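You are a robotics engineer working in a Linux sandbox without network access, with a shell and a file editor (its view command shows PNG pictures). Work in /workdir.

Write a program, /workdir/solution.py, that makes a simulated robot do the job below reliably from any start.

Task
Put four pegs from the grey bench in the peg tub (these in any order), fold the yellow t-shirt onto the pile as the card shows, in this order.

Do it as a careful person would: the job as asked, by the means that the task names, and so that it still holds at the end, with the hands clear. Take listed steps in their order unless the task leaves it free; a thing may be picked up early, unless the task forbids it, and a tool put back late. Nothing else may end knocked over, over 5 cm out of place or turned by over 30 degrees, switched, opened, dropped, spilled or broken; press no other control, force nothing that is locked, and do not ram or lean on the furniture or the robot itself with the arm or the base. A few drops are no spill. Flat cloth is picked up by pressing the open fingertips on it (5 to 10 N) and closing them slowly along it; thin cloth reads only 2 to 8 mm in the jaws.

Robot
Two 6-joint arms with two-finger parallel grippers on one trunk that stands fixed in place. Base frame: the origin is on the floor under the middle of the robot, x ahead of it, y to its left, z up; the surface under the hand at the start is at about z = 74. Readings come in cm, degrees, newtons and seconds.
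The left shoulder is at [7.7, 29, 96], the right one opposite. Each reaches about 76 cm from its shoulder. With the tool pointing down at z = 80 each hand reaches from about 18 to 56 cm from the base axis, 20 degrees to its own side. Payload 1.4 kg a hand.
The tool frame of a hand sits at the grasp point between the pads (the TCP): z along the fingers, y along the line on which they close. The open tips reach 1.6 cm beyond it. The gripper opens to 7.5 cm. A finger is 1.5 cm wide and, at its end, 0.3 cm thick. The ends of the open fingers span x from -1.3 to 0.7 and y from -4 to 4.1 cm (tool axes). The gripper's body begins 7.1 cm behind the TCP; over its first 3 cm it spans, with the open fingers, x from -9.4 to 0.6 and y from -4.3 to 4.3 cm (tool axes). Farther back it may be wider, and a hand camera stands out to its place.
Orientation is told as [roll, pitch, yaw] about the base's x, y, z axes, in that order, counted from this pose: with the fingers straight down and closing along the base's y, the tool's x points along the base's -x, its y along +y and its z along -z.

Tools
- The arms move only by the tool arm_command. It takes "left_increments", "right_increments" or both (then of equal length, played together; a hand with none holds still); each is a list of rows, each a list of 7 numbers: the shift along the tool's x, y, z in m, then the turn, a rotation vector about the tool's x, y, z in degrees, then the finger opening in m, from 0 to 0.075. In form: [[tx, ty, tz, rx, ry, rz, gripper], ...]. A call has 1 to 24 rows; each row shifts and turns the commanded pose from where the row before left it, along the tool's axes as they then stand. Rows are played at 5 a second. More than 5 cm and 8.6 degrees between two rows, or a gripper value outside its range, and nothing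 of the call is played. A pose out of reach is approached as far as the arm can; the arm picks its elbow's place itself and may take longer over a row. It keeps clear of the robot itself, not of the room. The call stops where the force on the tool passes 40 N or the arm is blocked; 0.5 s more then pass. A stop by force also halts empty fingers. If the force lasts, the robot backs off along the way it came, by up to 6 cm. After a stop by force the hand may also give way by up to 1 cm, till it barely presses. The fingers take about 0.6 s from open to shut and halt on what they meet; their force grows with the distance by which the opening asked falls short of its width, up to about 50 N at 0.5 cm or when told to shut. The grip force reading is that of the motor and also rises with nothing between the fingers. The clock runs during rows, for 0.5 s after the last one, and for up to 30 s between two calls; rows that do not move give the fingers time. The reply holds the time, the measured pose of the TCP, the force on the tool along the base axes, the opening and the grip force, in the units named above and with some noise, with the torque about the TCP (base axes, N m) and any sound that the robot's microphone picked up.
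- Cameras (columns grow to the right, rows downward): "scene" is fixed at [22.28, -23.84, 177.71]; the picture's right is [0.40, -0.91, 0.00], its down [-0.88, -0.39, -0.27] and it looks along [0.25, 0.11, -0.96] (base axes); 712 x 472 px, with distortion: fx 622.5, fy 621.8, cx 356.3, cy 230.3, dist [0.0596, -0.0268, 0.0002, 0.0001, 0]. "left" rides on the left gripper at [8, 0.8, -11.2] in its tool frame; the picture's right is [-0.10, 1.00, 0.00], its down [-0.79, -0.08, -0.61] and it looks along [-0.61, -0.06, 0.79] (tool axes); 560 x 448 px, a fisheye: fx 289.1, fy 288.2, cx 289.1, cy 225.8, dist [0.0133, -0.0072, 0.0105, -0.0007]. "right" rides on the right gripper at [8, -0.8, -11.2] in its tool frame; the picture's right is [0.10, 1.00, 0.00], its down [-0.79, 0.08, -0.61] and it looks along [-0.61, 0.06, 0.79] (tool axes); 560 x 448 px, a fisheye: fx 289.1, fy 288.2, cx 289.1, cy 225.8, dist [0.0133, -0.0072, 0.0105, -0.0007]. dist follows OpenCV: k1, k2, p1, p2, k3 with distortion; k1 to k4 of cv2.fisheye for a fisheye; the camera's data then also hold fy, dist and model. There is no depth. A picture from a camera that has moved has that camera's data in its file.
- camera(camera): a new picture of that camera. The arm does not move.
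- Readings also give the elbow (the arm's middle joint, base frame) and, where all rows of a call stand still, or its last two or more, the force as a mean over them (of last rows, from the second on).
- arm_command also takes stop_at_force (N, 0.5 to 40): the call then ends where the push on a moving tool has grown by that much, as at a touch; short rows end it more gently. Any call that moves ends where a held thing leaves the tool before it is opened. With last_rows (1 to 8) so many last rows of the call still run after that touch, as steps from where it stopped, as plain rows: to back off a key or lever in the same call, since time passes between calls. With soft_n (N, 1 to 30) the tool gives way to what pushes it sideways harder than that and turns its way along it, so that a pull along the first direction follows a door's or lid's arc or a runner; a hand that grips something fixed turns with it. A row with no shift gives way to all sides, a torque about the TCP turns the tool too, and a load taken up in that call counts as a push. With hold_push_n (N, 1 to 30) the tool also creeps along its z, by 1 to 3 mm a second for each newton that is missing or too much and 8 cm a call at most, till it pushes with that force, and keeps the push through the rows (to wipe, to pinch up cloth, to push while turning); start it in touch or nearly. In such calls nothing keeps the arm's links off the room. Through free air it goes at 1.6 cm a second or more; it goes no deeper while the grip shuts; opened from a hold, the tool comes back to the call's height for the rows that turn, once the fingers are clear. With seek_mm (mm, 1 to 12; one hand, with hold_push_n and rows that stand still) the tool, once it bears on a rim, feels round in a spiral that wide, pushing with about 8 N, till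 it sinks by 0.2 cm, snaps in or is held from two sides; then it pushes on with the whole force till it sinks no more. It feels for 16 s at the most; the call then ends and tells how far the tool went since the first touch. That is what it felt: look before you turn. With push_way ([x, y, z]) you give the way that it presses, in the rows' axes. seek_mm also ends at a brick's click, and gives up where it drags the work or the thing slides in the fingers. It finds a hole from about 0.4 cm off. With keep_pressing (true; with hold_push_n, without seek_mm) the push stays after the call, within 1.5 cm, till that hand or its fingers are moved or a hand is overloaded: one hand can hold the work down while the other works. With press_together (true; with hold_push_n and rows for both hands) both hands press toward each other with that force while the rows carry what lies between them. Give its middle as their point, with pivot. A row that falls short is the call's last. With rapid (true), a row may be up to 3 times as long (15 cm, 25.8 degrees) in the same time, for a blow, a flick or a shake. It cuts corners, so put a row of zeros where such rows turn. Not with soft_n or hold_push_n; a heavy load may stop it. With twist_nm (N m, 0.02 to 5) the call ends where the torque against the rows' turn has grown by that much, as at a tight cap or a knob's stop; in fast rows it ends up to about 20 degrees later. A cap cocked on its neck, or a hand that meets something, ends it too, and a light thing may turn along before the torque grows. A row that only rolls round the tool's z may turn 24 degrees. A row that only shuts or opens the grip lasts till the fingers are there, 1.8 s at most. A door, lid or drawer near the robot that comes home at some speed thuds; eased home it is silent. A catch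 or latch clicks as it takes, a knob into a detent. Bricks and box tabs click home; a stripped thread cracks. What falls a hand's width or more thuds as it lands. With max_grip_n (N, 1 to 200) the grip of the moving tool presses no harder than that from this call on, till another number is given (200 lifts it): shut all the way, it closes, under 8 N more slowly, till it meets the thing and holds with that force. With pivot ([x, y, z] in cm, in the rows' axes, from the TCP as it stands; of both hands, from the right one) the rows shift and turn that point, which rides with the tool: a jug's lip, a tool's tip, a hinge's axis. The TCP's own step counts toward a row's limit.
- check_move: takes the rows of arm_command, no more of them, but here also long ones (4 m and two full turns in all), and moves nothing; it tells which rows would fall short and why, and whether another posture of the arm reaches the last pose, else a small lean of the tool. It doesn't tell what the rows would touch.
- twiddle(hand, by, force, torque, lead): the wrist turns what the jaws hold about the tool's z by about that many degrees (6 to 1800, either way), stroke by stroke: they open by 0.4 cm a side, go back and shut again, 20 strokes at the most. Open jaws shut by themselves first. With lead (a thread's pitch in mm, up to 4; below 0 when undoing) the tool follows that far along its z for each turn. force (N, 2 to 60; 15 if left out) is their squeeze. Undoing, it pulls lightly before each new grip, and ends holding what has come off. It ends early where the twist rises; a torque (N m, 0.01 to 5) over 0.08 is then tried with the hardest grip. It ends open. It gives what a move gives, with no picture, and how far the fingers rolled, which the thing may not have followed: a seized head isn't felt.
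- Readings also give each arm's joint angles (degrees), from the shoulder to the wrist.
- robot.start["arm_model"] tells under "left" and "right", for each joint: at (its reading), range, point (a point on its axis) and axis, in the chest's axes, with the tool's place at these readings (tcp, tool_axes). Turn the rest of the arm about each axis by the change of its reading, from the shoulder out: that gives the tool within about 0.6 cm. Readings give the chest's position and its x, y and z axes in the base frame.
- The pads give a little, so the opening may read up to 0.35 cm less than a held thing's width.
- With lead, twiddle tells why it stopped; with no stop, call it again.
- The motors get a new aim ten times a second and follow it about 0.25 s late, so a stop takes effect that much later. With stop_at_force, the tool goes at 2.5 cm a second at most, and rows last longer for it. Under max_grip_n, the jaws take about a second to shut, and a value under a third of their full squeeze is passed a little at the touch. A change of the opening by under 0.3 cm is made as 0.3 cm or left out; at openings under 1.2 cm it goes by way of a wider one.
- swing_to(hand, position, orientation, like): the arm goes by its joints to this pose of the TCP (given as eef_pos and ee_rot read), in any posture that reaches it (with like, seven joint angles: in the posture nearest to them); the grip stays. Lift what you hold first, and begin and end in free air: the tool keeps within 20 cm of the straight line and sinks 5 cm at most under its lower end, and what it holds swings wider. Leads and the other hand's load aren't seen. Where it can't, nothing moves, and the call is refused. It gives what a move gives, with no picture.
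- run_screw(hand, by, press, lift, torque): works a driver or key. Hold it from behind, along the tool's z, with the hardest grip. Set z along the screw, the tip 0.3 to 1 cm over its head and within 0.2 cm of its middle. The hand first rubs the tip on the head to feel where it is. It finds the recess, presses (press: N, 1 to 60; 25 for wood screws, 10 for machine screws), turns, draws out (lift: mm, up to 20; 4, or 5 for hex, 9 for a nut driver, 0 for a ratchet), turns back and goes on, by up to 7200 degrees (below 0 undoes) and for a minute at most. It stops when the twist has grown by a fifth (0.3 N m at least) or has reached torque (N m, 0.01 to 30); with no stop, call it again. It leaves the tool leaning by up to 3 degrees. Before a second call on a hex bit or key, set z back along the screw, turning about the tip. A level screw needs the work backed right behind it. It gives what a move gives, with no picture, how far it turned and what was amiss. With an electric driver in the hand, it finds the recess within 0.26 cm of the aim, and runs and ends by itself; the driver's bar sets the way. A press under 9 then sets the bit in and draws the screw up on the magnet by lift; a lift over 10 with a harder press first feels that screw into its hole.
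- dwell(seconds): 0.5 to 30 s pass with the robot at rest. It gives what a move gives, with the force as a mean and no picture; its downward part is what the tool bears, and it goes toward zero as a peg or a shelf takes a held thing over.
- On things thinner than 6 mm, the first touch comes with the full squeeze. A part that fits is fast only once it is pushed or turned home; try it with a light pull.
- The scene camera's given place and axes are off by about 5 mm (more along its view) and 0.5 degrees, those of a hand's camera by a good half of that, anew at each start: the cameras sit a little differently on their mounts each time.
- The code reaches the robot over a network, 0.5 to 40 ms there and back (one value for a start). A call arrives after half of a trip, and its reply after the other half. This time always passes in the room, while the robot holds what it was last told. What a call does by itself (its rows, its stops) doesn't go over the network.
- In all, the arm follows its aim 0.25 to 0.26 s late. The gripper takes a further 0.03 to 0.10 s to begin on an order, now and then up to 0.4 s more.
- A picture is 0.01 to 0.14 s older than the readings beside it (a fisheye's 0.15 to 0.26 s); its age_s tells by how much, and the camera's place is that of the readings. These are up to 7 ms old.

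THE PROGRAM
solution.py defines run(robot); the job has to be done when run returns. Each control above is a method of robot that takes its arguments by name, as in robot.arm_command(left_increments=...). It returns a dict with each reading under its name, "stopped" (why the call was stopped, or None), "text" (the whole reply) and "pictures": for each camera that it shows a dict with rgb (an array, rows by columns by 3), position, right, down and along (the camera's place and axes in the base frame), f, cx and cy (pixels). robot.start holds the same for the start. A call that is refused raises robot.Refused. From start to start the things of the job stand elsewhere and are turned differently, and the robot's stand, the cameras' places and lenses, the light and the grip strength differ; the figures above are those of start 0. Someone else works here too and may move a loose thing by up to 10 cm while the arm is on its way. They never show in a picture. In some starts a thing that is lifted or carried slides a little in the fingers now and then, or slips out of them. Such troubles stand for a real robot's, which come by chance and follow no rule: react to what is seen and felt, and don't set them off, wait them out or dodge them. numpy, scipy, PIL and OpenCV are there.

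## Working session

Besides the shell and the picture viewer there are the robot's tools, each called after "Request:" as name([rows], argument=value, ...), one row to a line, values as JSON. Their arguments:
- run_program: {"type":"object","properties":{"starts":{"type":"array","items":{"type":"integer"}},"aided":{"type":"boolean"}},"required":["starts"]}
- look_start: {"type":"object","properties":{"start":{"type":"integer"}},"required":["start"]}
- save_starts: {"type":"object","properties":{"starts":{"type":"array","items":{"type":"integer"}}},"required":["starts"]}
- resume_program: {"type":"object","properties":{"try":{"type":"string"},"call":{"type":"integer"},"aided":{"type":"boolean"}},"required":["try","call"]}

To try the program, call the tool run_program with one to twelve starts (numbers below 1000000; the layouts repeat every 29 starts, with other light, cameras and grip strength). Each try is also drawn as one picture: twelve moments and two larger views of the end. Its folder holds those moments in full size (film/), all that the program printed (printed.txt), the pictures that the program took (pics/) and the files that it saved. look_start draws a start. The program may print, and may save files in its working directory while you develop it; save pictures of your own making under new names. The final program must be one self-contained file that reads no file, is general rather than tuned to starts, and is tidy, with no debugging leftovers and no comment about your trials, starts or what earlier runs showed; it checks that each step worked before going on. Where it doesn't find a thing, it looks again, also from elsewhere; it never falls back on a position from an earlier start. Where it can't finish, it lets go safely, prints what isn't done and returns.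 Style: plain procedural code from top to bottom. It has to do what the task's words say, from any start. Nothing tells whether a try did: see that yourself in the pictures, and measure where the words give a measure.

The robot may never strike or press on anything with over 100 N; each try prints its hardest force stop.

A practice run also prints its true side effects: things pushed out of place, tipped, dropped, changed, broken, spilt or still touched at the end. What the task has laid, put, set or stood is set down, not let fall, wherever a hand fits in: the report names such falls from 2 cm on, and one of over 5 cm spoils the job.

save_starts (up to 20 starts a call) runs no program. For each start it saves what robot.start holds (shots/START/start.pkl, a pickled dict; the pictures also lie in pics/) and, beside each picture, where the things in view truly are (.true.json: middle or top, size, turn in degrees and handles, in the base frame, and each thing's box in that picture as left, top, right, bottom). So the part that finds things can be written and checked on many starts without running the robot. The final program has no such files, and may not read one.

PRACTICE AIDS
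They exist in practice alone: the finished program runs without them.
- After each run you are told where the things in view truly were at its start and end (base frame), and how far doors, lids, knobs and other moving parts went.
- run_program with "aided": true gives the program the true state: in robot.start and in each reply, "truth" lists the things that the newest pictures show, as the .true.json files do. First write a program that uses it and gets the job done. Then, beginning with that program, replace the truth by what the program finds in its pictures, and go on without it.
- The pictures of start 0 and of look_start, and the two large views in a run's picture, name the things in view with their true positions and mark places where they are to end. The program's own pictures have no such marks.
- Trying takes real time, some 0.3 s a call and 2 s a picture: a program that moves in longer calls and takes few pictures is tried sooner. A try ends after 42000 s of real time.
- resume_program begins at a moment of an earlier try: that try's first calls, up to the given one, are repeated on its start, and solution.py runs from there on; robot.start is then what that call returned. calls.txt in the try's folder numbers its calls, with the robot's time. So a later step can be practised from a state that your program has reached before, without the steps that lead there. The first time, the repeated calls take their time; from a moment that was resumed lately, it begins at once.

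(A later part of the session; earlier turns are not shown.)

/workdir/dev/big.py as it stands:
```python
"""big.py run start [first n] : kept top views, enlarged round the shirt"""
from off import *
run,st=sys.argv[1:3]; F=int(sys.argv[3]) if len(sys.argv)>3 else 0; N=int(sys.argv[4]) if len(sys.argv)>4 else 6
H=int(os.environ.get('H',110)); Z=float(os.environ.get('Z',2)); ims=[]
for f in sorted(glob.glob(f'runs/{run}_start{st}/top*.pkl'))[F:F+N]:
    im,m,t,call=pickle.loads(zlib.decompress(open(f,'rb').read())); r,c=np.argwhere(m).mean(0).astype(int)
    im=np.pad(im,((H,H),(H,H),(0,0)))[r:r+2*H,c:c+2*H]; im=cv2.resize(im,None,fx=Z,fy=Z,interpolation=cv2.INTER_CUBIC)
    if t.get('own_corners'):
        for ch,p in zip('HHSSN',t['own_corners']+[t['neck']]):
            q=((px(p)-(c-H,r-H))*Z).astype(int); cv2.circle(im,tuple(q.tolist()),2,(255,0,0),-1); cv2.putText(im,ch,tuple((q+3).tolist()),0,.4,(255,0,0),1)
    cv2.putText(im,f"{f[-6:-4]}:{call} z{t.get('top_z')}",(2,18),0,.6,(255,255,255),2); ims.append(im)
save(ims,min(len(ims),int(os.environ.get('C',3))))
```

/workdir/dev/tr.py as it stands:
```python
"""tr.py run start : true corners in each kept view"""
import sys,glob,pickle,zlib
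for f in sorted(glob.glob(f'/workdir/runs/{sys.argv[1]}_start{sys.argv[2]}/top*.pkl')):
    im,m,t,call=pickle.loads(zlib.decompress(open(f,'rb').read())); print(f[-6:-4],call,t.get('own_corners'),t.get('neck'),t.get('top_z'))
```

```bash
cd /workdir; grep -v "press\|shifts\| span\| pile \[" runs/026_start12/log.txt | cut -c1-240; python3 dev/tr.py 026 12; C=4 Z=1.6 python3 dev/big.py 026 12 0 12
```

```text
1:854/1 resync stopped in row 1 (left hand): the force on the tool changed by as much as was asked; the commanded pose now lies on the row's line, as far along as the tool got
1:854/1 lag [0.0,0.0,0.0] [0.0,0.0,0.0]
15:875/18 seen 1 area 1230 0.8 77.3
15:875/18 line [65.8,9.7] 178.9
25:893/98 shut 0.4 0.4
29:900/144 brink 40 26.8
34:908/202 smooth [0.2,-0.7,0.3] [0.2,1.0,0.3]
57:951/256 seen 2 area 1250 0.9 76.4
57:951/256 line [66.0,2.3] 177.8
57:951/256 edges [[-15.0,-14.8,-14.8,-15.0,-16.5,-18.0,-11.0],[15.2,14.5,14.5,14.8,17.2,19.5,12.8]]
57:951/256 line [66.0,2.3] 177.7
57:951/256 take right [63.0,-11.4] [0.4,9.7,0.4]
58:954/258 fold 0 [20.0,71.7,45.9,34.2,101.0,19.6] [30.6,75.1,43.8,24.0,111.3,25.7] -2.3 -2.3
66:966/285 shut 0.3
67:968/294 landed [0.3,0.0,0.2] 0.3
79:984/315 seen 3 area 1100 0.8 76.7
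79:984/315 edges [[-14.2,-14.5,-14.8,-14.8,-16.8,-17.8,-9.2],[7.2,8.0,9.8,11.5,16.8,18.5,10.5]]
79:984/315 line [67.0,1.2] 176.7
79:984/315 take right [34.0,-13.8] [0.9,14.9,0.4]
80:988/317 fold 0 [26.1,38.1,110.5,31.3,90.0,29.4] [42.8,54.4,78.8,46.8,90.0,46.1] -3.3 -3.3
87:997/343 shut 0.2
88:1000/359 landed [0.1,0.2,0.3] 0.2
100:1016/387 seen 4 area 957 0.7 77.9
100:1016/387 edges [[-15.2,-15.0,-15.2,-15.2,-15.8,-17.8,-12.0],[6.5,7.5,8.0,8.2,8.8,8.2,8.2]]
100:1016/387 line [66.8,3.1] 179.3
100:1016/387 take left [64.5,15.4] [-0.1,-8.3,0.4]
100:1016/387 fold 0 [-15.2,71.8,46.0,33.0,82.8,-12.6] [-23.9,74.4,42.7,29.2,76.6,-19.1] -0.7 -0.7
106:1023/407 shut 0.2
107:1025/418 landed [0.3,0.4,0.5] 0.2
118:1036/435 seen 5 area 832 0.6 77.8
118:1036/435 edges [[-7.5,-8.0,-10.5,-12.0,-14.8,-17.2,-9.0],[7.0,8.2,8.8,9.0,9.2,9.0,8.0]]
118:1036/435 line [67.6,3.9] 180.5
118:1036/435 take left [35.4,19.1] [0.1,-12.1,0.4]
118:1036/435 fold 0 [-17.8,37.3,112.2,30.5,90.0,-18.3] [-34.1,46.1,95.1,38.8,90.0,-34.6] 0.5 0.5
124:1044/473 shut 0.2
125:1046/487 landed [-0.1,0.1,0.3] 0.2
136:1058/511 seen 6 area 740 0.5 77.8
136:1058/511 edges [[-6.5,-7.2,-9.2,-9.5,-10.8,-10.5,-7.8],[7.8,8.8,9.2,9.5,9.5,8.8,8.0]]
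136:1058/511 checkpoint sides
136:1058/511 line [67.3,2.8] 177.2
136:1058/511 hem fold [-5.9,5.8] [[66.7,8.8],[66.6,-3.0]]
136:1058/511 fold 6 [-12.0,74.3,49.8,15.3,123.9,33.0] [19.0,78.5,40.1,18.4,66.0,-23.6] [-44.4,30.9,123.3,25.5,93.0,83.4] [33.2,41.5,111.2,26.1,42.0,-88.4] -57.8 52.2 -127.8 -237.8
145:1072/536 shut 0.2 0.2
146:1077/577 landed [0.2,-0.2,0.1] [0.3,0.3,0.3] 0.2 0.2
156:1093/615 seen 7 area 426 0.3 78.5
156:1093/615 edges [[-11.8,-11.2,-10.5,-10.2,-9.5,-8.5,-4.5,-0.0],[10.2,10.0,10.2,9.8,9.5,9.5,8.0,0.0]] [[19.5,19.2,19.5,19.5,19.0],[39.0,40.5,40.2,40.8,40.0]]
156:1093/615 packet ('t-sh', [38.9, 3.8, 75.4], None, 78.5, [[47.7, 15.0, 76.4], [29.1, 13.3, 75.0], [27.0, -4.0, 75.1], [47.4, -7.1, 75.8]])
161:1106/628 dragged right [57.8,-56.7] [53.8,-43.2] 2.6 [0.8,-1.6,1.0]
165:1112/634 slid ('gree', [54.2, -47.1, 77.1], -105.0, None, None) ('blue', [53.8, -48.0, 75.0], -107.0, None, None) ('t-sh', [38.9, 3.8, 75.4], None, 78.5, [[47.7, 15.0, 76.4], [29.1, 13.3, 75.0], [27.0, -4.0, 75.1], [47.4, -7.1, 75.8]])
169:1118/641 dragged right [54.3,-45.8] [50.5,-32.3] 13.6 [1.4,-1.2,1.0]
173:1121/646 slid ('gree', [52.0, -34.9, 77.1], -91.0, None, None) ('blue', [51.8, -36.0, 75.0], -94.0, None, None) ('t-sh', [38.9, 3.8, 75.4], None, 78.5, [[47.7, 15.0, 76.4], [29.1, 13.3, 75.0], [27.0, -4.0, 75.1], [47.4, -7.1, 75.8]])
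177:1127/652 dragged right [52.0,-33.5] [48.7,-26.4] 0.0 [1.1,-1.2,1.0]
181:1130/656 slid ('gree', [49.8, -29.4, 77.1], -90.0, None, None) ('blue', [49.7, -30.4, 75.0], -93.0, None, None) ('t-sh', [38.9, 3.8, 75.4], None, 78.5, [[47.7, 15.0, 76.4], [29.1, 13.3, 75.0], [27.0, -4.0, 75.1], [47.4, -7.1, 75.8]])
181:1130/656 docked ('gree', [49.8, -29.4, 77.1], -90.0, None, None) ('blue', [49.7, -30.4, 75.0], -93.0, None, None) ('t-sh', [38.9, 3.8, 75.4], None, 78.5, [[47.7, 15.0, 76.4], [29.1, 13.3, 75.0], [27.0, -4.0, 75.1], [47.4, -7.1, 75.8]])
181:1130/656 checkpoint hem
188:1142/668 turn [-18.1,48.2,90.6,31.9,120.7,72.1] [29.8,51.7,83.3,29.0,66.7,-54.1] [3.3,3.4,3.5,3.6,3.4,3.9,5.7,6.8] [6.2,3.9,2.9,3.1,3.2] [15.9,11.7,7.4,2.6,1.2] [17.8,12.4,7.4,2.6,1.2]
190:1145/700 shut 0.3 0.7
195:1155/846 laid [0.6,-0.1,0.3] [0.4,0.2,0.2] 0.3 0.7
207:1172/899 seen 8 area 410 0.3 81.6
207:1172/899 on pile ('gree', [49.8, -29.4, 77.1], -90.0, None, None) ('blue', [49.7, -30.4, 75.0], -93.0, None, None) ('t-sh', [49.9, -28.7, 79.0], None, 81.6, [[61.3, -21.2, 78.5], [41.3, -17.4, 77.5], [39.3, -38.4, 79.4], [60.9, -38.5, 7
207:1172/899 box [51.0,-27.8] 178.6 22.0 22.0 [49.6,-28.1,2.5,20.7,17.5]
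207:1172/899 checkpoint pile
228:1205/974 dragged right [49.6,-28.1] [50.6,-40.1] 0 [-0.4,1.2,0.5]
235:1213/988 seen 9 area 317 0.3 82.2
235:1213/988 on pile ('gree', [49.7, -29.4, 77.1], -90.0, None, None) ('blue', [49.7, -30.4, 75.0], -93.0, None, None) ('t-sh', [50.1, -35.6, 78.0], None, 82.2, [[62.9, -43.5, 75.3], [58.5, -22.1, 78.3], [42.1, -22.8, 80.1], [39.9, -42.9, 7
235:1213/988 box [50.7,-31.4] 80.3 23.1 21.4 [50.6,-39.1,2.5,20.7,17.5]
01 15 [[68.5, 21.0, 74.4], [66.5, -5.8, 74.7], [36.9, -8.9, 74.1], [40.2, 24.6, 74.1]] [25.4, 9.9, 73.9] 77.3
02 57 [[68.1, 15.2, 74.2], [66.5, -14.2, 74.9], [30.1, -14.1, 74.1], [32.3, 16.5, 74.4]] [25.9, 4.1, 74.2] 76.4
03 79 [[69.1, 14.5, 74.2], [66.6, -4.0, 75.5], [32.7, -14.2, 74.1], [32.7, 16.2, 74.5]] [26.4, 3.4, 74.2] 76.7
04 100 [[69.1, 14.5, 74.2], [66.0, 0.4, 76.1], [35.6, -2.9, 76.1], [32.7, 16.2, 74.5]] [26.5, 3.3, 74.2] 77.9
05 118 [[68.1, 7.6, 75.5], [66.3, 1.5, 75.9], [35.8, -2.8, 76.2], [34.3, 15.9, 74.5]] [26.6, 3.5, 74.2] 77.8
06 136 [[68.1, 7.4, 75.4], [66.3, 1.5, 75.9], [35.8, -2.8, 76.1], [34.1, 12.2, 75.2]] [26.6, 3.5, 74.2] 77.8
07 156 [[29.1, 13.3, 75.0], [30.2, 0.5, 75.3], [35.9, -2.6, 75.9], [34.4, 12.2, 74.9]] [27.0, 3.3, 74.2] 78.5
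08 207 [[58.0, -20.5, 75.3], [56.0, -35.8, 78.5], [54.0, -36.5, 79.9], [57.2, -17.6, 75.7]] [61.8, -30.3, 77.5] 81.6
09 235 [[58.2, -23.2, 78.3], [56.4, -41.3, 75.7], [54.1, -42.7, 75.4], [57.5, -23.4, 79.1]] [60.8, -38.4, 75.1] 82.2
```

View /workdir/tmp/s.png

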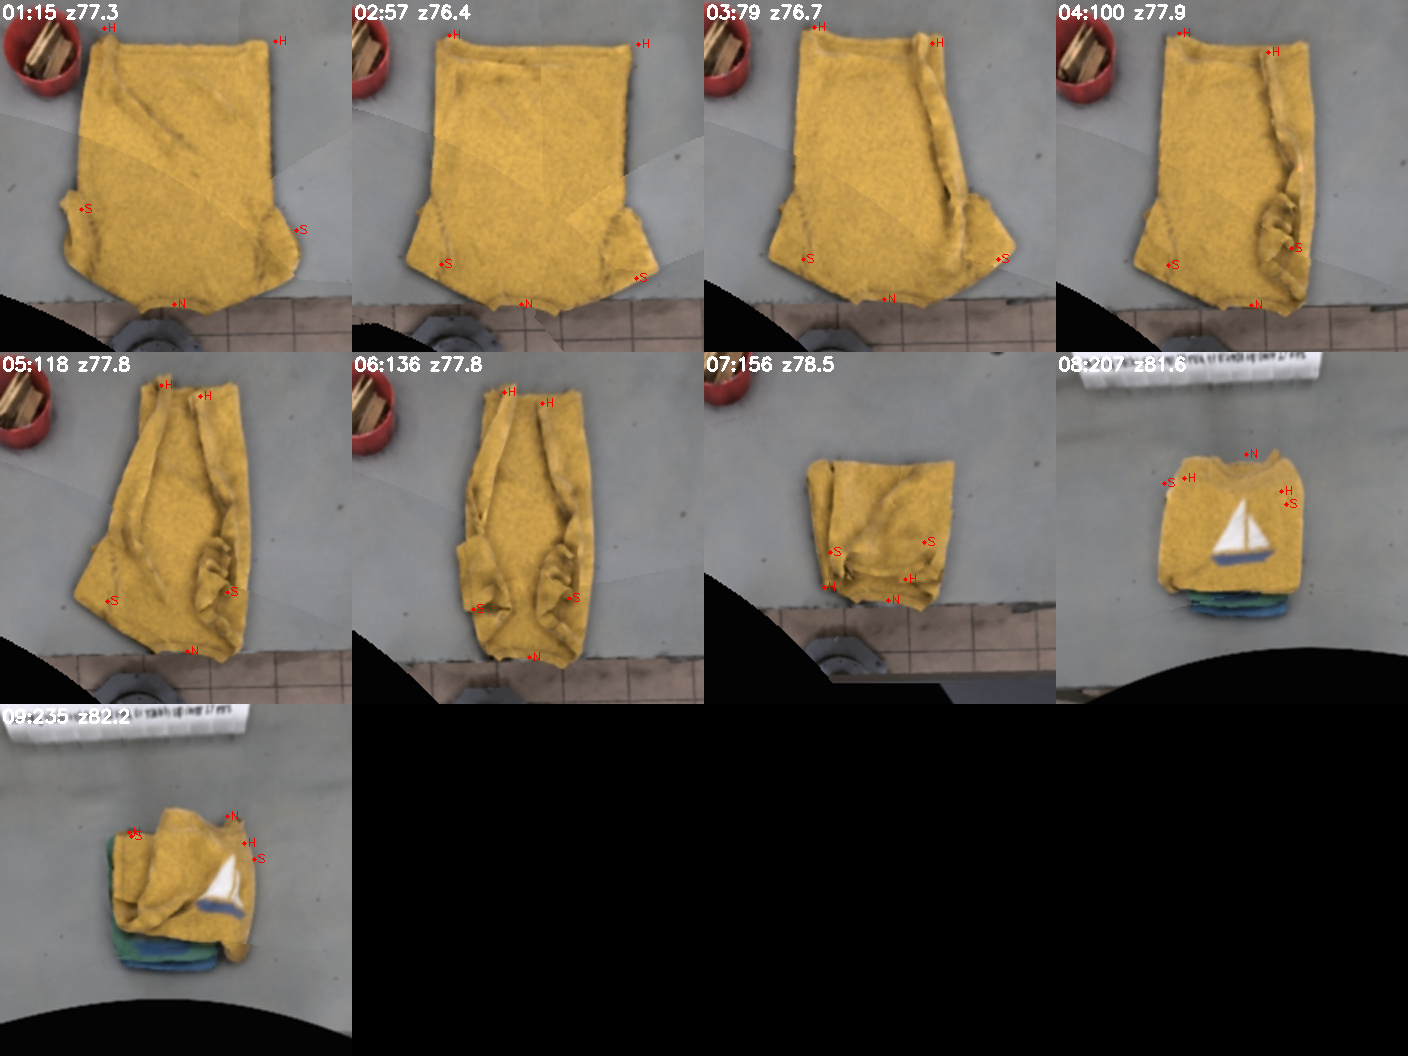

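View /workdir/runs/026_start12/film.png

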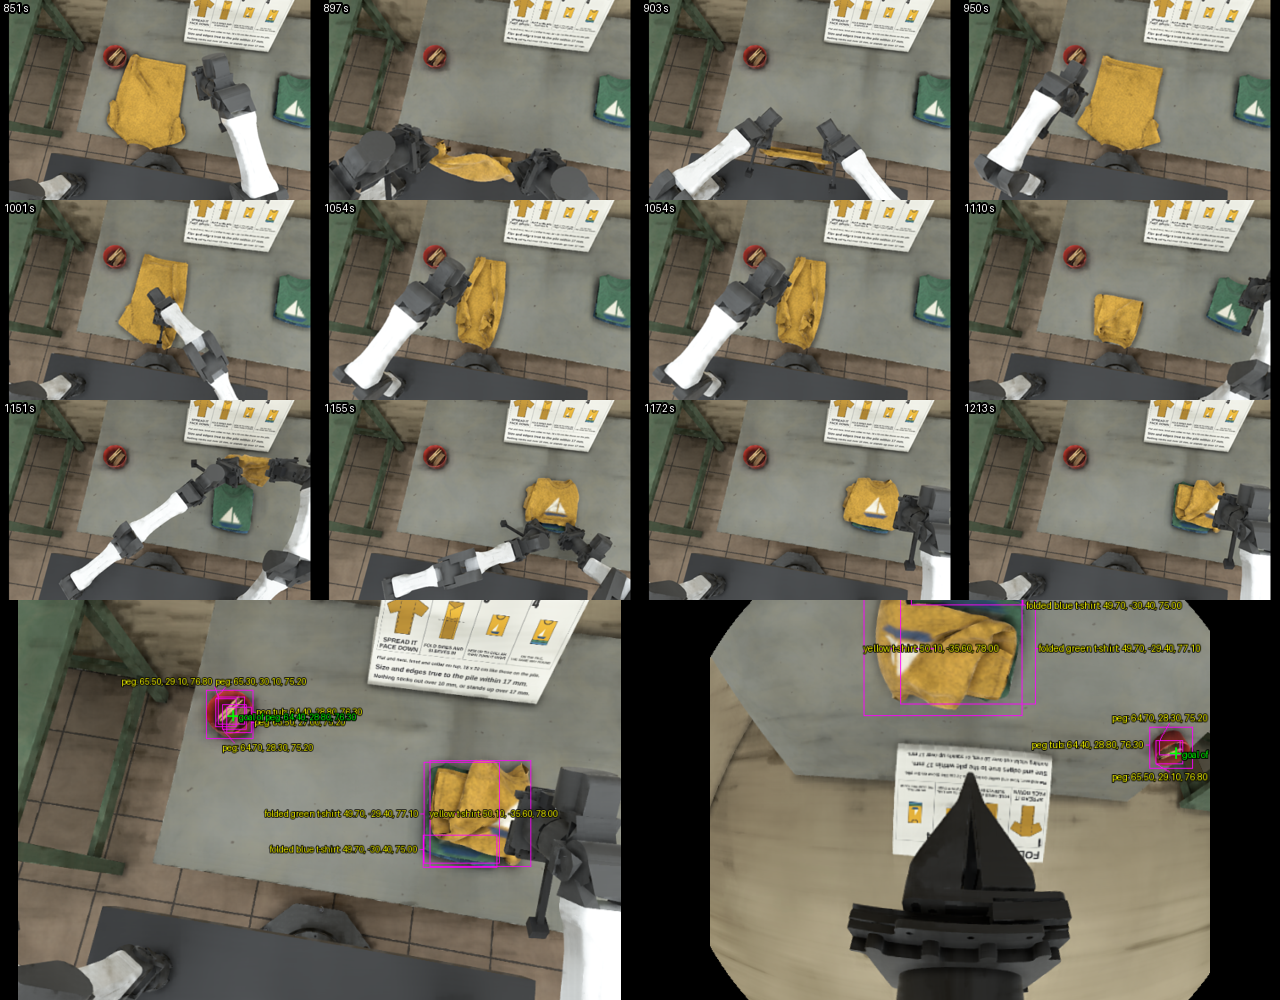

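```bash
cd /workdir && ls runs/026_start12/pics | grep png | sort -n | tail -16 | tr '\n' ' '; python3 - <<'E'
import cv2,glob,os,numpy as np
F=sorted(glob.glob('/workdir/runs/026_start12/pics/*.png'),key=lambda f:int(os.path.basename(f).split('_')[0]))[-15:-3]
ims=[]
for f in F:
    im=cv2.resize(cv2.imread(f),(500,400)); cv2.putText(im,os.path.basename(f),(4,20),0,.6,(0,0,255),2); ims.append(im)
cv2.imwrite('/workdir/tmp/s.png',np.vstack([np.hstack(ims[i:i+3]) for i in range(0,12,3)]))
E
```

```text
975_left.png 977_right.png 983_scene.png 984_right.png 986_scene.png 987_right.png 994_right.png 997_right.png 998_scene.png 999_right.png 1002_right.png 1005_right.png 1008_right.png 1013_left.png 1022_right.png 1025_right.png 
```

View /workdir/tmp/s.png

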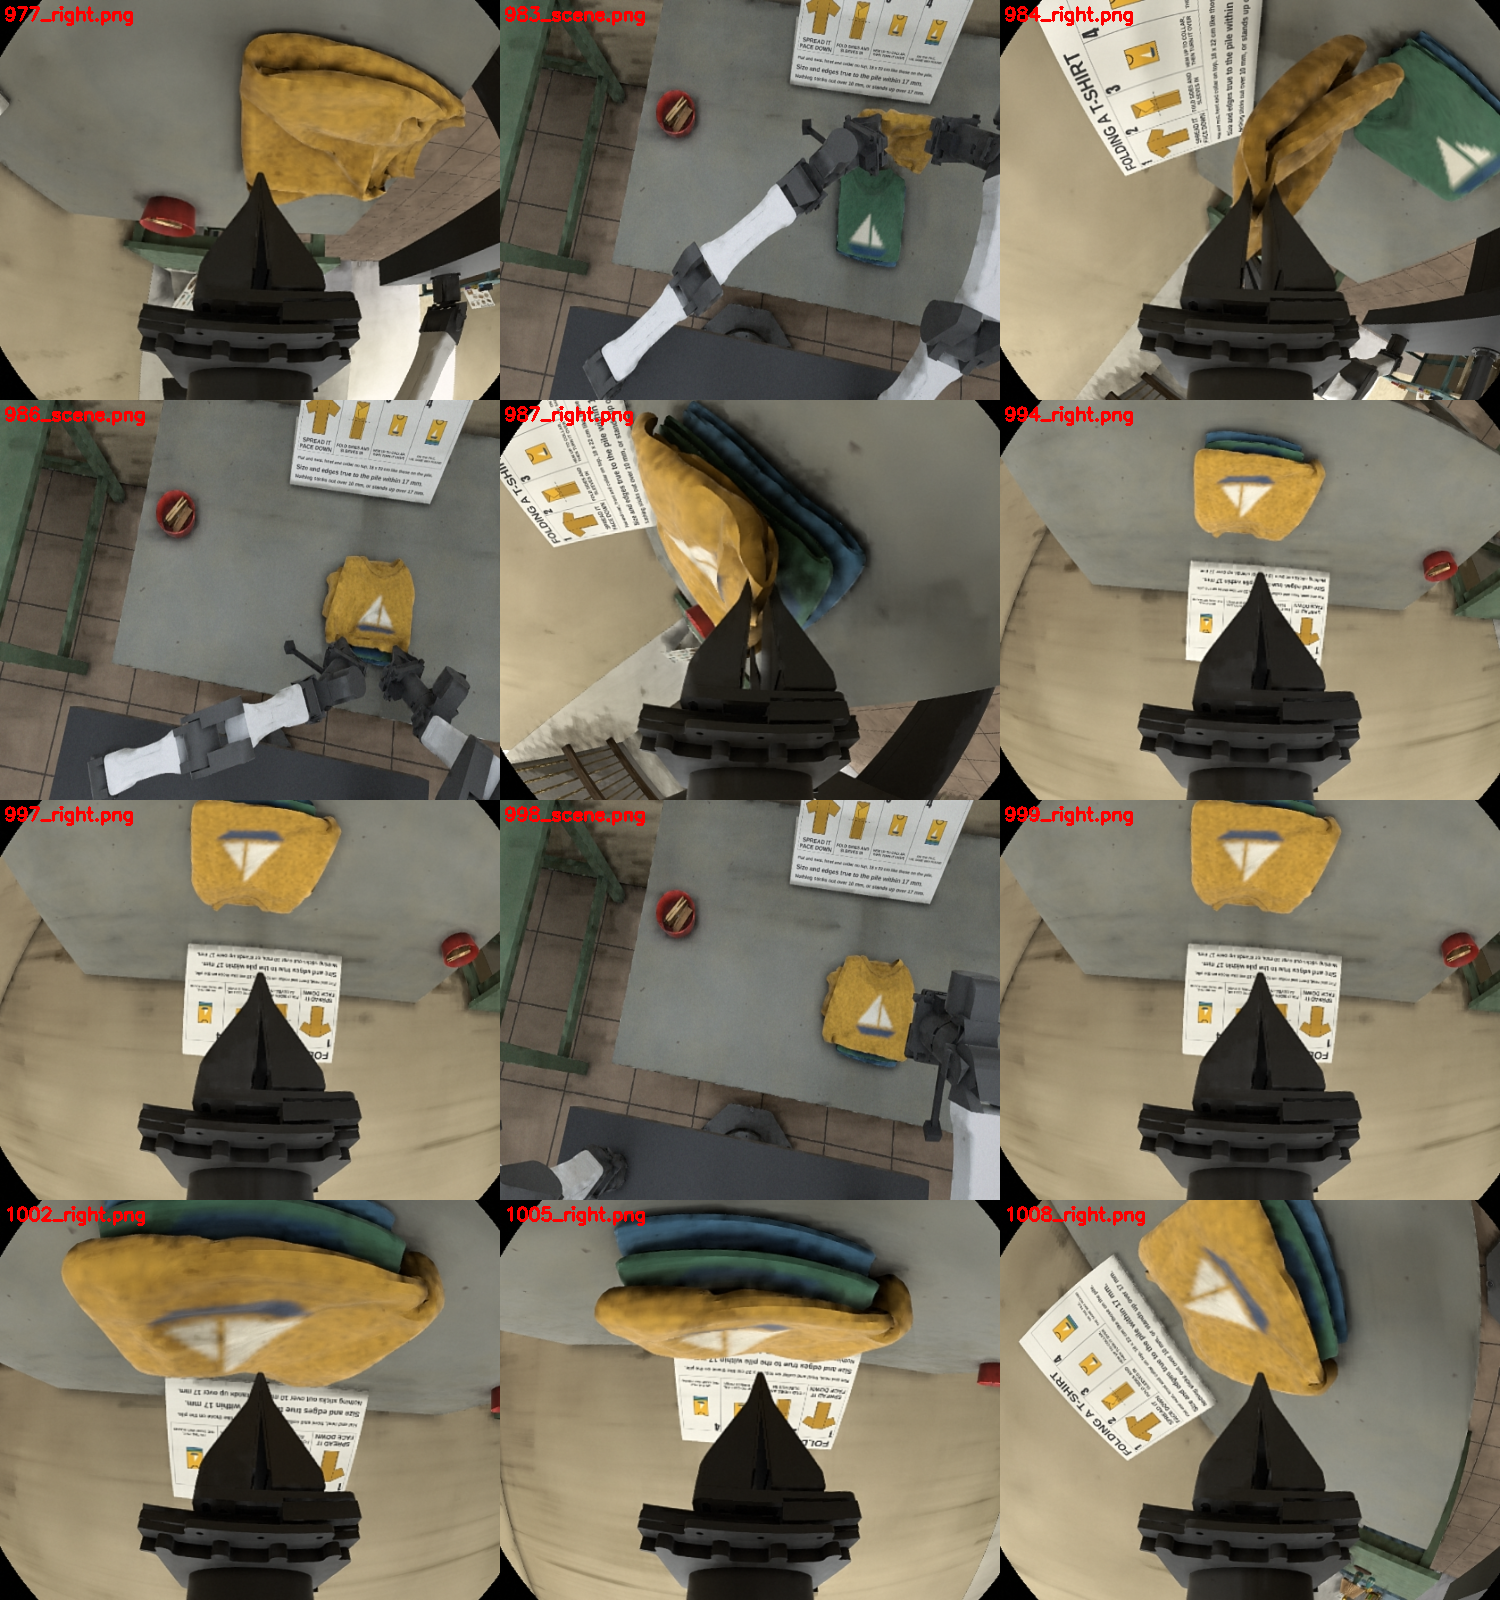

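```bash
cd /workdir
cat dev/tops.py dev/cl.py; ls runs | grep 016; python3 dev/tops.py 016 12 8 0 2 10
```

```text
"""tops.py run starts... : contact sheet of kept top views"""
from off import *
run=sys.argv[1]; rows=[]; N=int(os.environ.get('N',10)); S=float(os.environ.get('S',.5)); F=int(os.environ.get('F',0))
for st in sys.argv[2:]:
    ims=[]
    for f in sorted(glob.glob(f'runs/{run}_start{st}/top*.pkl'))[F:F+N]:
        im,m,t,call=pickle.loads(zlib.decompress(open(f,'rb').read())); im=im.copy()
        im[abs(depth(m))<.2]=(0,255,255)
        if t.get('own_corners'):
            for c,p in zip('HHSSN',t['own_corners']+[t['neck']]): cv2.putText(im,c,tuple((px(p)+(-7,7)).tolist()),0,.75,(255,0,0),2)
        im=im[80:350,150:450].copy(); cv2.putText(im,f'{st}/{f[-6:-4]}:{call}',(2,22),0,.8,(255,255,255),2); ims.append(cv2.resize(im,None,fx=S,fy=S,interpolation=cv2.INTER_AREA))
    rows+=ims+[np.zeros((int(round(270*S)),int(300*S),3),np.uint8)]*(N-len(ims))
save(rows,N)
"""compact cloth log: cl.py run starts"""
import sys,re
for st in sys.argv[2:]:
    t=open(f'/workdir/runs/{sys.argv[1]}_start{st}/log.txt').read().split('checkpoint pegs')[-1]; out=f'== {st}'
    for l in t.split('\n'):
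        m=re.match(r'(\d+):\d+/(\d+) (.*)',l)
        if not m:
            if 'Error' in l or 'Trouble:' in l: out+=' '+l[-70:]
            continue
        s=m[3]
        if s.startswith('seen'): out+=f'\n{s.split()[1]}@{m[1]}/{m[2]} a{s.split()[3]}'
        elif not re.match('press|span|creep|STOP|lay two 40 |hem 0|Traceback|pile|carry',s): out+=' | '+re.sub(r'(\.\d)\d+',r'\1',s)[:75]
    print(out)
016_start0
016_start1
016_start12
016_start13
016_start2
016_start21
016_start28
016_start3
016_start5
016_start6
016_start8
016_start9
```

View /workdir/tmp/s.png

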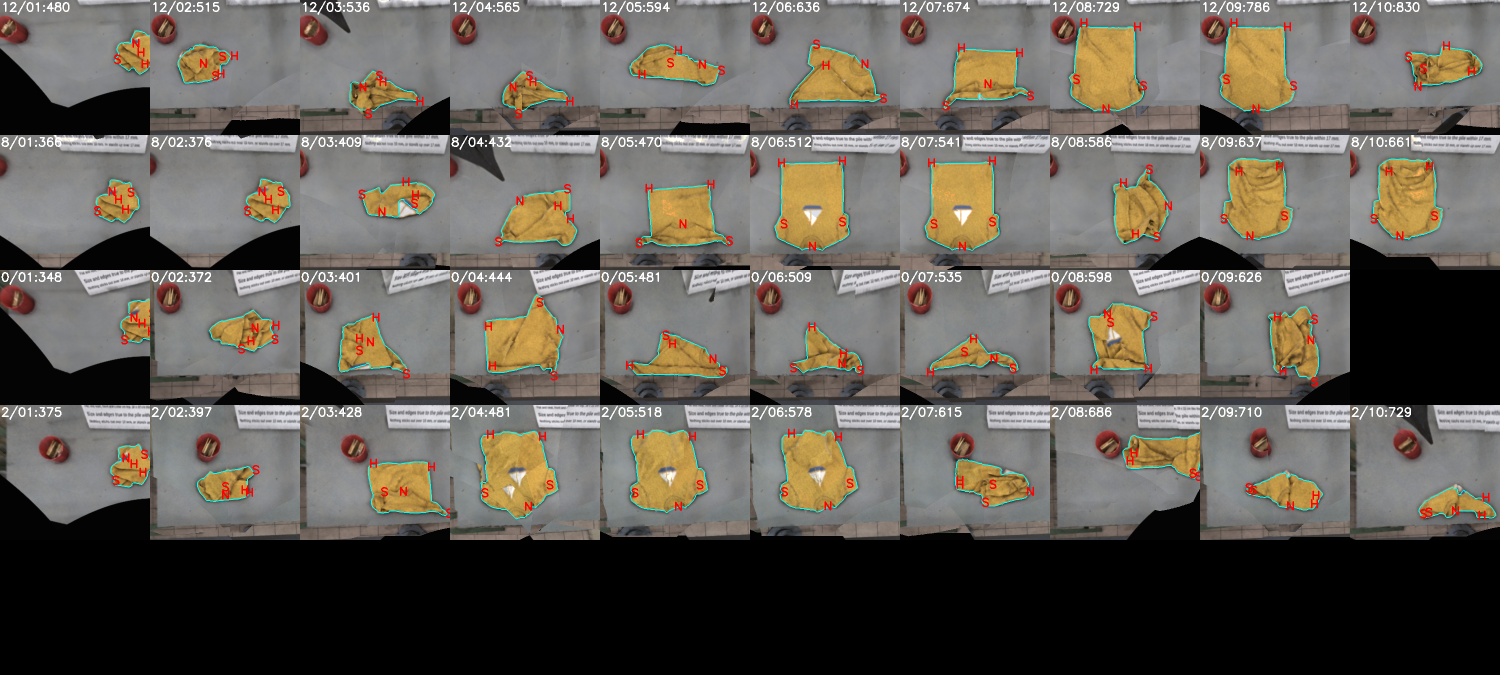

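```bash
cd /workdir && for s in 1 5 9; do echo "== $s"; sed '/checkpoint pegs/q' runs/016_start$s/log.txt | grep -v " pile \[" | cut -c1-230 | head -40; done
```

```text
== 1
182:160/192 calibrated 18 0.2 [0.0,0.0,0.0,0.0,0.0,0.0,0.0,0.0,0.0,-0.8,0.8,-0.5,0.5,-2.4,-2.4,-0.5,0.2,0.0] [44.0,-70.4,77.4]
189:178/238 pegs 0 [68.0,-7.9]
192:184/243 peg right [67.9,-7.8] 124.1 66.2 [[68.5, -7.5, 74.8]]
195:188/247 took 0.0 [0.1,-0.1,0.2]
195:188/247 trouble a peg was missed
259:250/303 pegs 0 [68.7,-6.4]
268:258/311 peg right [69.2,-6.6] 132.9 68.8 [[69.8, -6.4, 74.8]]
271:262/314 took 1.5 [-0.0,0.0,0.2]
275:266/318 tub [53.2,-12.9] 1.5 [[52.6, -13.1, 76.3]]
277:270/322 drop [0.5,0.4,1.0]
347:338/384 pegs 1
393:392/429 pegs 1
457:458/490 pegs 1
521:520/548 pegs 1
591:590/613 Traceback (most recent call last):
  File "solution.py", line 1392, in run
    stow_pegs(views)
    ~~~~~~~~~^^^^^^^
  File "solution.py", line 861, in stow_pegs
    raise Trouble("not all four pegs are in the tub")
<run_path>.Trouble: not all four pegs are in the tub

591:590/613 creep 0.1 0.1 0.1 0.1 0.1 0.1 0.1 0.1 0.0 0.1 0.1 0.1 0.1 0.0 0.0 0.0 0.0 0.2 0.0 0.0 0.0 0.0 0.0 0.0 0.1 0.0 0.1 0.1 0.1 0.1 0.1 0.1 0.1 0.1 0.1 0.1 0.1 0.1 0.0 0.1 0.1 0.1 0.1 0.1 0.1 0.1 0.1 0.1 0.1 0.1 0.1 0.1 0.1 
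== 5
204:176/239 calibrated 28 0.2 [-0.9,1.2,-0.8,0.1,-1.1,2.3,-0.5,0.1,0.0,-0.5,0.8,-0.3,2.2,1.1,0.2,0.6,0.1,0.0] [42.8,-57.4,77.6]
208:197/266 pegs 0 [52.7,9.1] [49.6,2.1] [37.9,-0.4] [44.2,17.0]
213:204/272 peg left [52.7,9.6] 134.7 33.9 [[53.2, 9.8, 74.8]]
216:208/275 took 1.5 [-0.0,0.1,0.0]
220:212/280 tub [67.1,1.2] 1.5 [[67.0, 2.3, 76.3]]
222:215/283 drop [-0.1,0.1,0.2]
227:221/288 peg left [49.5,2.4] -164.8 21.4 [[50.0, 2.7, 74.8]]
230:225/291 took 1.5 [-0.1,-0.0,0.1]
234:229/296 tub [67.4,1.0] 1.5 [[67.3, 2.3, 76.3]]
236:232/300 drop [0.9,-0.7,1.6]
238:235/304 drop [0.3,-0.1,0.6]
243:241/309 peg left [37.8,-0.2] 161.2 23.6 [[38.4, 0.0, 74.8]]
246:245/313 took 1.5 [-0.0,0.0,0.1]
250:250/318 tub [68.1,0.2] 1.5 [[68.3, 1.5, 76.3]]
252:253/322 trouble a peg could not be brought to the tub
258:260/330 peg left [44.4,16.9] 151.5 29.3 [[44.8, 17.2, 74.8]]
261:264/334 took 1.5 [-0.1,-0.0,-0.0]
265:268/339 tub [68.4,0.2] 1.5 [[68.3, 1.5, 76.3]]
267:272/343 drop [0.9,-0.5,1.5]
269:274/346 drop [-0.1,-0.0,0.3]
327:336/401 pegs 3 [39.8,1.2]
330:342/406 peg left [40.2,1.0] 137.5 30.5 [[40.6, 1.1, 74.8]]
333:346/408 took 1.5 [-0.0,0.1,0.1]
337:350/413 tub [69.8,0.6] 1.5 [[69.4, 0.9, 76.3]]
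339:353/416 trouble a peg could not be brought to the tub
404:422/481 pegs 3 [40.5,1.5]
407:428/486 peg left [40.7,1.6] 140.6 inf [[41.1, 1.7, 74.8]]
407:428/486 trouble a peg is out of reach
463:487/541 pegs 3 [40.6,1.6]
472:495/549 peg left [40.6,1.6] 140.9 inf [[41.1, 1.7, 74.8]]
472:495/549 trouble a peg is out of reach
536:561/612 pegs 3 [40.5,1.7]
539:567/616 peg left [40.6,1.6] 141.0 inf [[41.1, 1.7, 74.8]]
539:567/616 trouble a peg is out of reach
607:632/679 pegs 3 [40.6,1.7]
616:640/687 peg left [40.6,1.6] 140.6 inf [[41.1, 1.7, 74.8]]
616:640/687 trouble a peg is out of reach
692:713/752 Traceback (most recent call last):
  File "solution.py", line 1392, in run
    stow_pegs(views)
== 9
176:159/162 calibrated 23 0.3 [-0.9,-0.2,0.8,-3.5,1.7,0.2,-0.3,-0.0,-0.0,-3.6,2.1,-1.1,4.1,-2.1,2.5,-0.1,0.0,0.0] [36.4,-58.5,77.4]
179:177/191 pegs 0 [51.9,9.8] [41.6,18.1] [39.2,-3.1] [30.4,-1.3]
183:188/200 peg left [52.4,10.0] 53.6 17.9 [[52.1, 11.6, 74.8]]
186:193/204 took 1.5 [-0.0,0.0,0.1]
190:198/212 tub [35.8,-15.2] 1.5 [[34.9, -12.8, 76.3]]
192:202/216 drop [0.7,-0.9,2.6]
194:204/220 drop [0.9,-2.1,1.9]
196:207/225 drop [0.7,-0.6,1.0]
201:213/233 peg left [41.6,18.1] -169.3 6.0 [[41.0, 19.5, 74.8]]
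204:217/236 took 1.5 [0.0,-0.0,0.0]
211:224/247 tub [37.4,-7.5] 1.5 [[36.1, -4.9, 77.1]]
213:227/252 drop [0.6,-1.0,1.6]
215:230/255 drop [0.9,-1.0,1.5]
217:232/259 drop [1.1,-1.0,1.5]
219:235/263 drop [0.2,0.1,0.2]
233:251/278 trouble a peg was not found
251:268/294 trouble a peg was not found
315:324/347 pegs 2 [36.7,-14.7]
318:328/351 peg right [35.6,-14.2] 122.9 15.9 [[36.6, -13.5, 74.8]]
321:334/355 took 1.5 [0.1,0.1,0.2]
331:342/367 tub [32.3,-0.1] 1.5 [[32.6, -0.6, 77.9]]
333:345/372 drop [0.2,0.4,1.1]
388:403/422 pegs 3 [40.1,-0.1]
413:432/447 peg left [41.2,-0.1] -169.0 4.2 [[41.0, 1.3, 74.8]]
416:437/452 took 1.5 [-0.0,-0.1,0.3]
423:444/462 tub [33.6,-1.9] 1.5 [[31.8, 0.8, 77.9]]
425:448/466 drop [1.3,-1.3,2.0]
427:450/470 drop [0.5,-0.5,1.4]
429:453/474 STOP stopped in row 4 (left hand): the force on the tool passed its limit at 48 N (the readings are from after the stop); the commanded pose is now the measured one []
429:453/474 trouble stopped in row 4 (left hand): the force on the tool passed its limit at 48 N (the readings are from after the stop); the commanded pose is now the measured one
430:455/477 STOP stopped in row 5 (left hand): the force on the tool passed its limit at 46 N (the readings are from after the stop); the commanded pose is now the measured one []
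466:495/531 pegs 3
523:555/607 pegs 3
572:606/674 pegs 3
637:670/755 Traceback (most recent call last):
  File "solution.py", line 1392, in run
    stow_pegs(views)
    ~~~~~~~~~^^^^^^^
  File "solution.py", line 861, in stow_pegs
    raise Trouble("not all four pegs are in the tub")
```

```bash
cd /workdir && ls && wc -l src/*.py dev/*.py
```

```text
dev
pics
runs
shots
solution.py
src
start0
tmp
   430 src/a_core.py
   241 src/b_sight.py
   116 src/c_bench.py
   183 src/d_pegs.py
   505 src/e_cloth.py
   148 src/f_fold.py
    20 dev/an10.py
    16 dev/an10b.py
    12 dev/big.py
    30 dev/c5.py
    35 dev/cal1.py
    43 dev/cal2.py
    32 dev/cal3.py
    62 dev/cal4.py
    13 dev/cl.py
    16 dev/close.py
     5 dev/dry.py
    11 dev/e1.py
    13 dev/e2.py
    59 dev/e3.py
    27 dev/e4.py
     7 dev/ed.py
    82 dev/fake.py
    18 dev/g1.py
     8 dev/g2.py
    28 dev/g3.py
    28 dev/g4.py
    19 dev/g5.py
    39 dev/hooks.py
    34 dev/hooks2.py
    26 dev/k1.py
    16 dev/lay.py
   115 dev/lib.py
   123 dev/lib2.py
    43 dev/off.py
     1 dev/s0.py
     1 dev/s1.py
    16 dev/sheet.py
     7 dev/sheet2.py
    13 dev/t1.py
    20 dev/t10.py
    10 dev/t11.py
    12 dev/t12.py
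    14 dev/t13.py
    12 dev/t14.py
    14 dev/t15.py
    12 dev/t16.py
    21 dev/t17.py
    20 dev/t18.py
     8 dev/t19.py
    20 dev/t2.py
     8 dev/t20.py
    21 dev/t21.py
    34 dev/t3.py
    34 dev/t4.py
    13 dev/t5.py
    14 dev/t6.py
    16 dev/t7.py
    18 dev/t8.py
    14 dev/t9.py
    12 dev/tk.py
    13 dev/tops.py
     4 dev/tr.py
    40 dev/util.py
    10 dev/v1.py
    40 dev/x1.py
    23 dev/x2.py
    23 dev/x3.py
     4 dev/x4.py
    28 dev/x5.py
    31 dev/y1.py
    44 dev/y2.py
    21 dev/y3.py
    51 dev/y4.py
  3320 total
```

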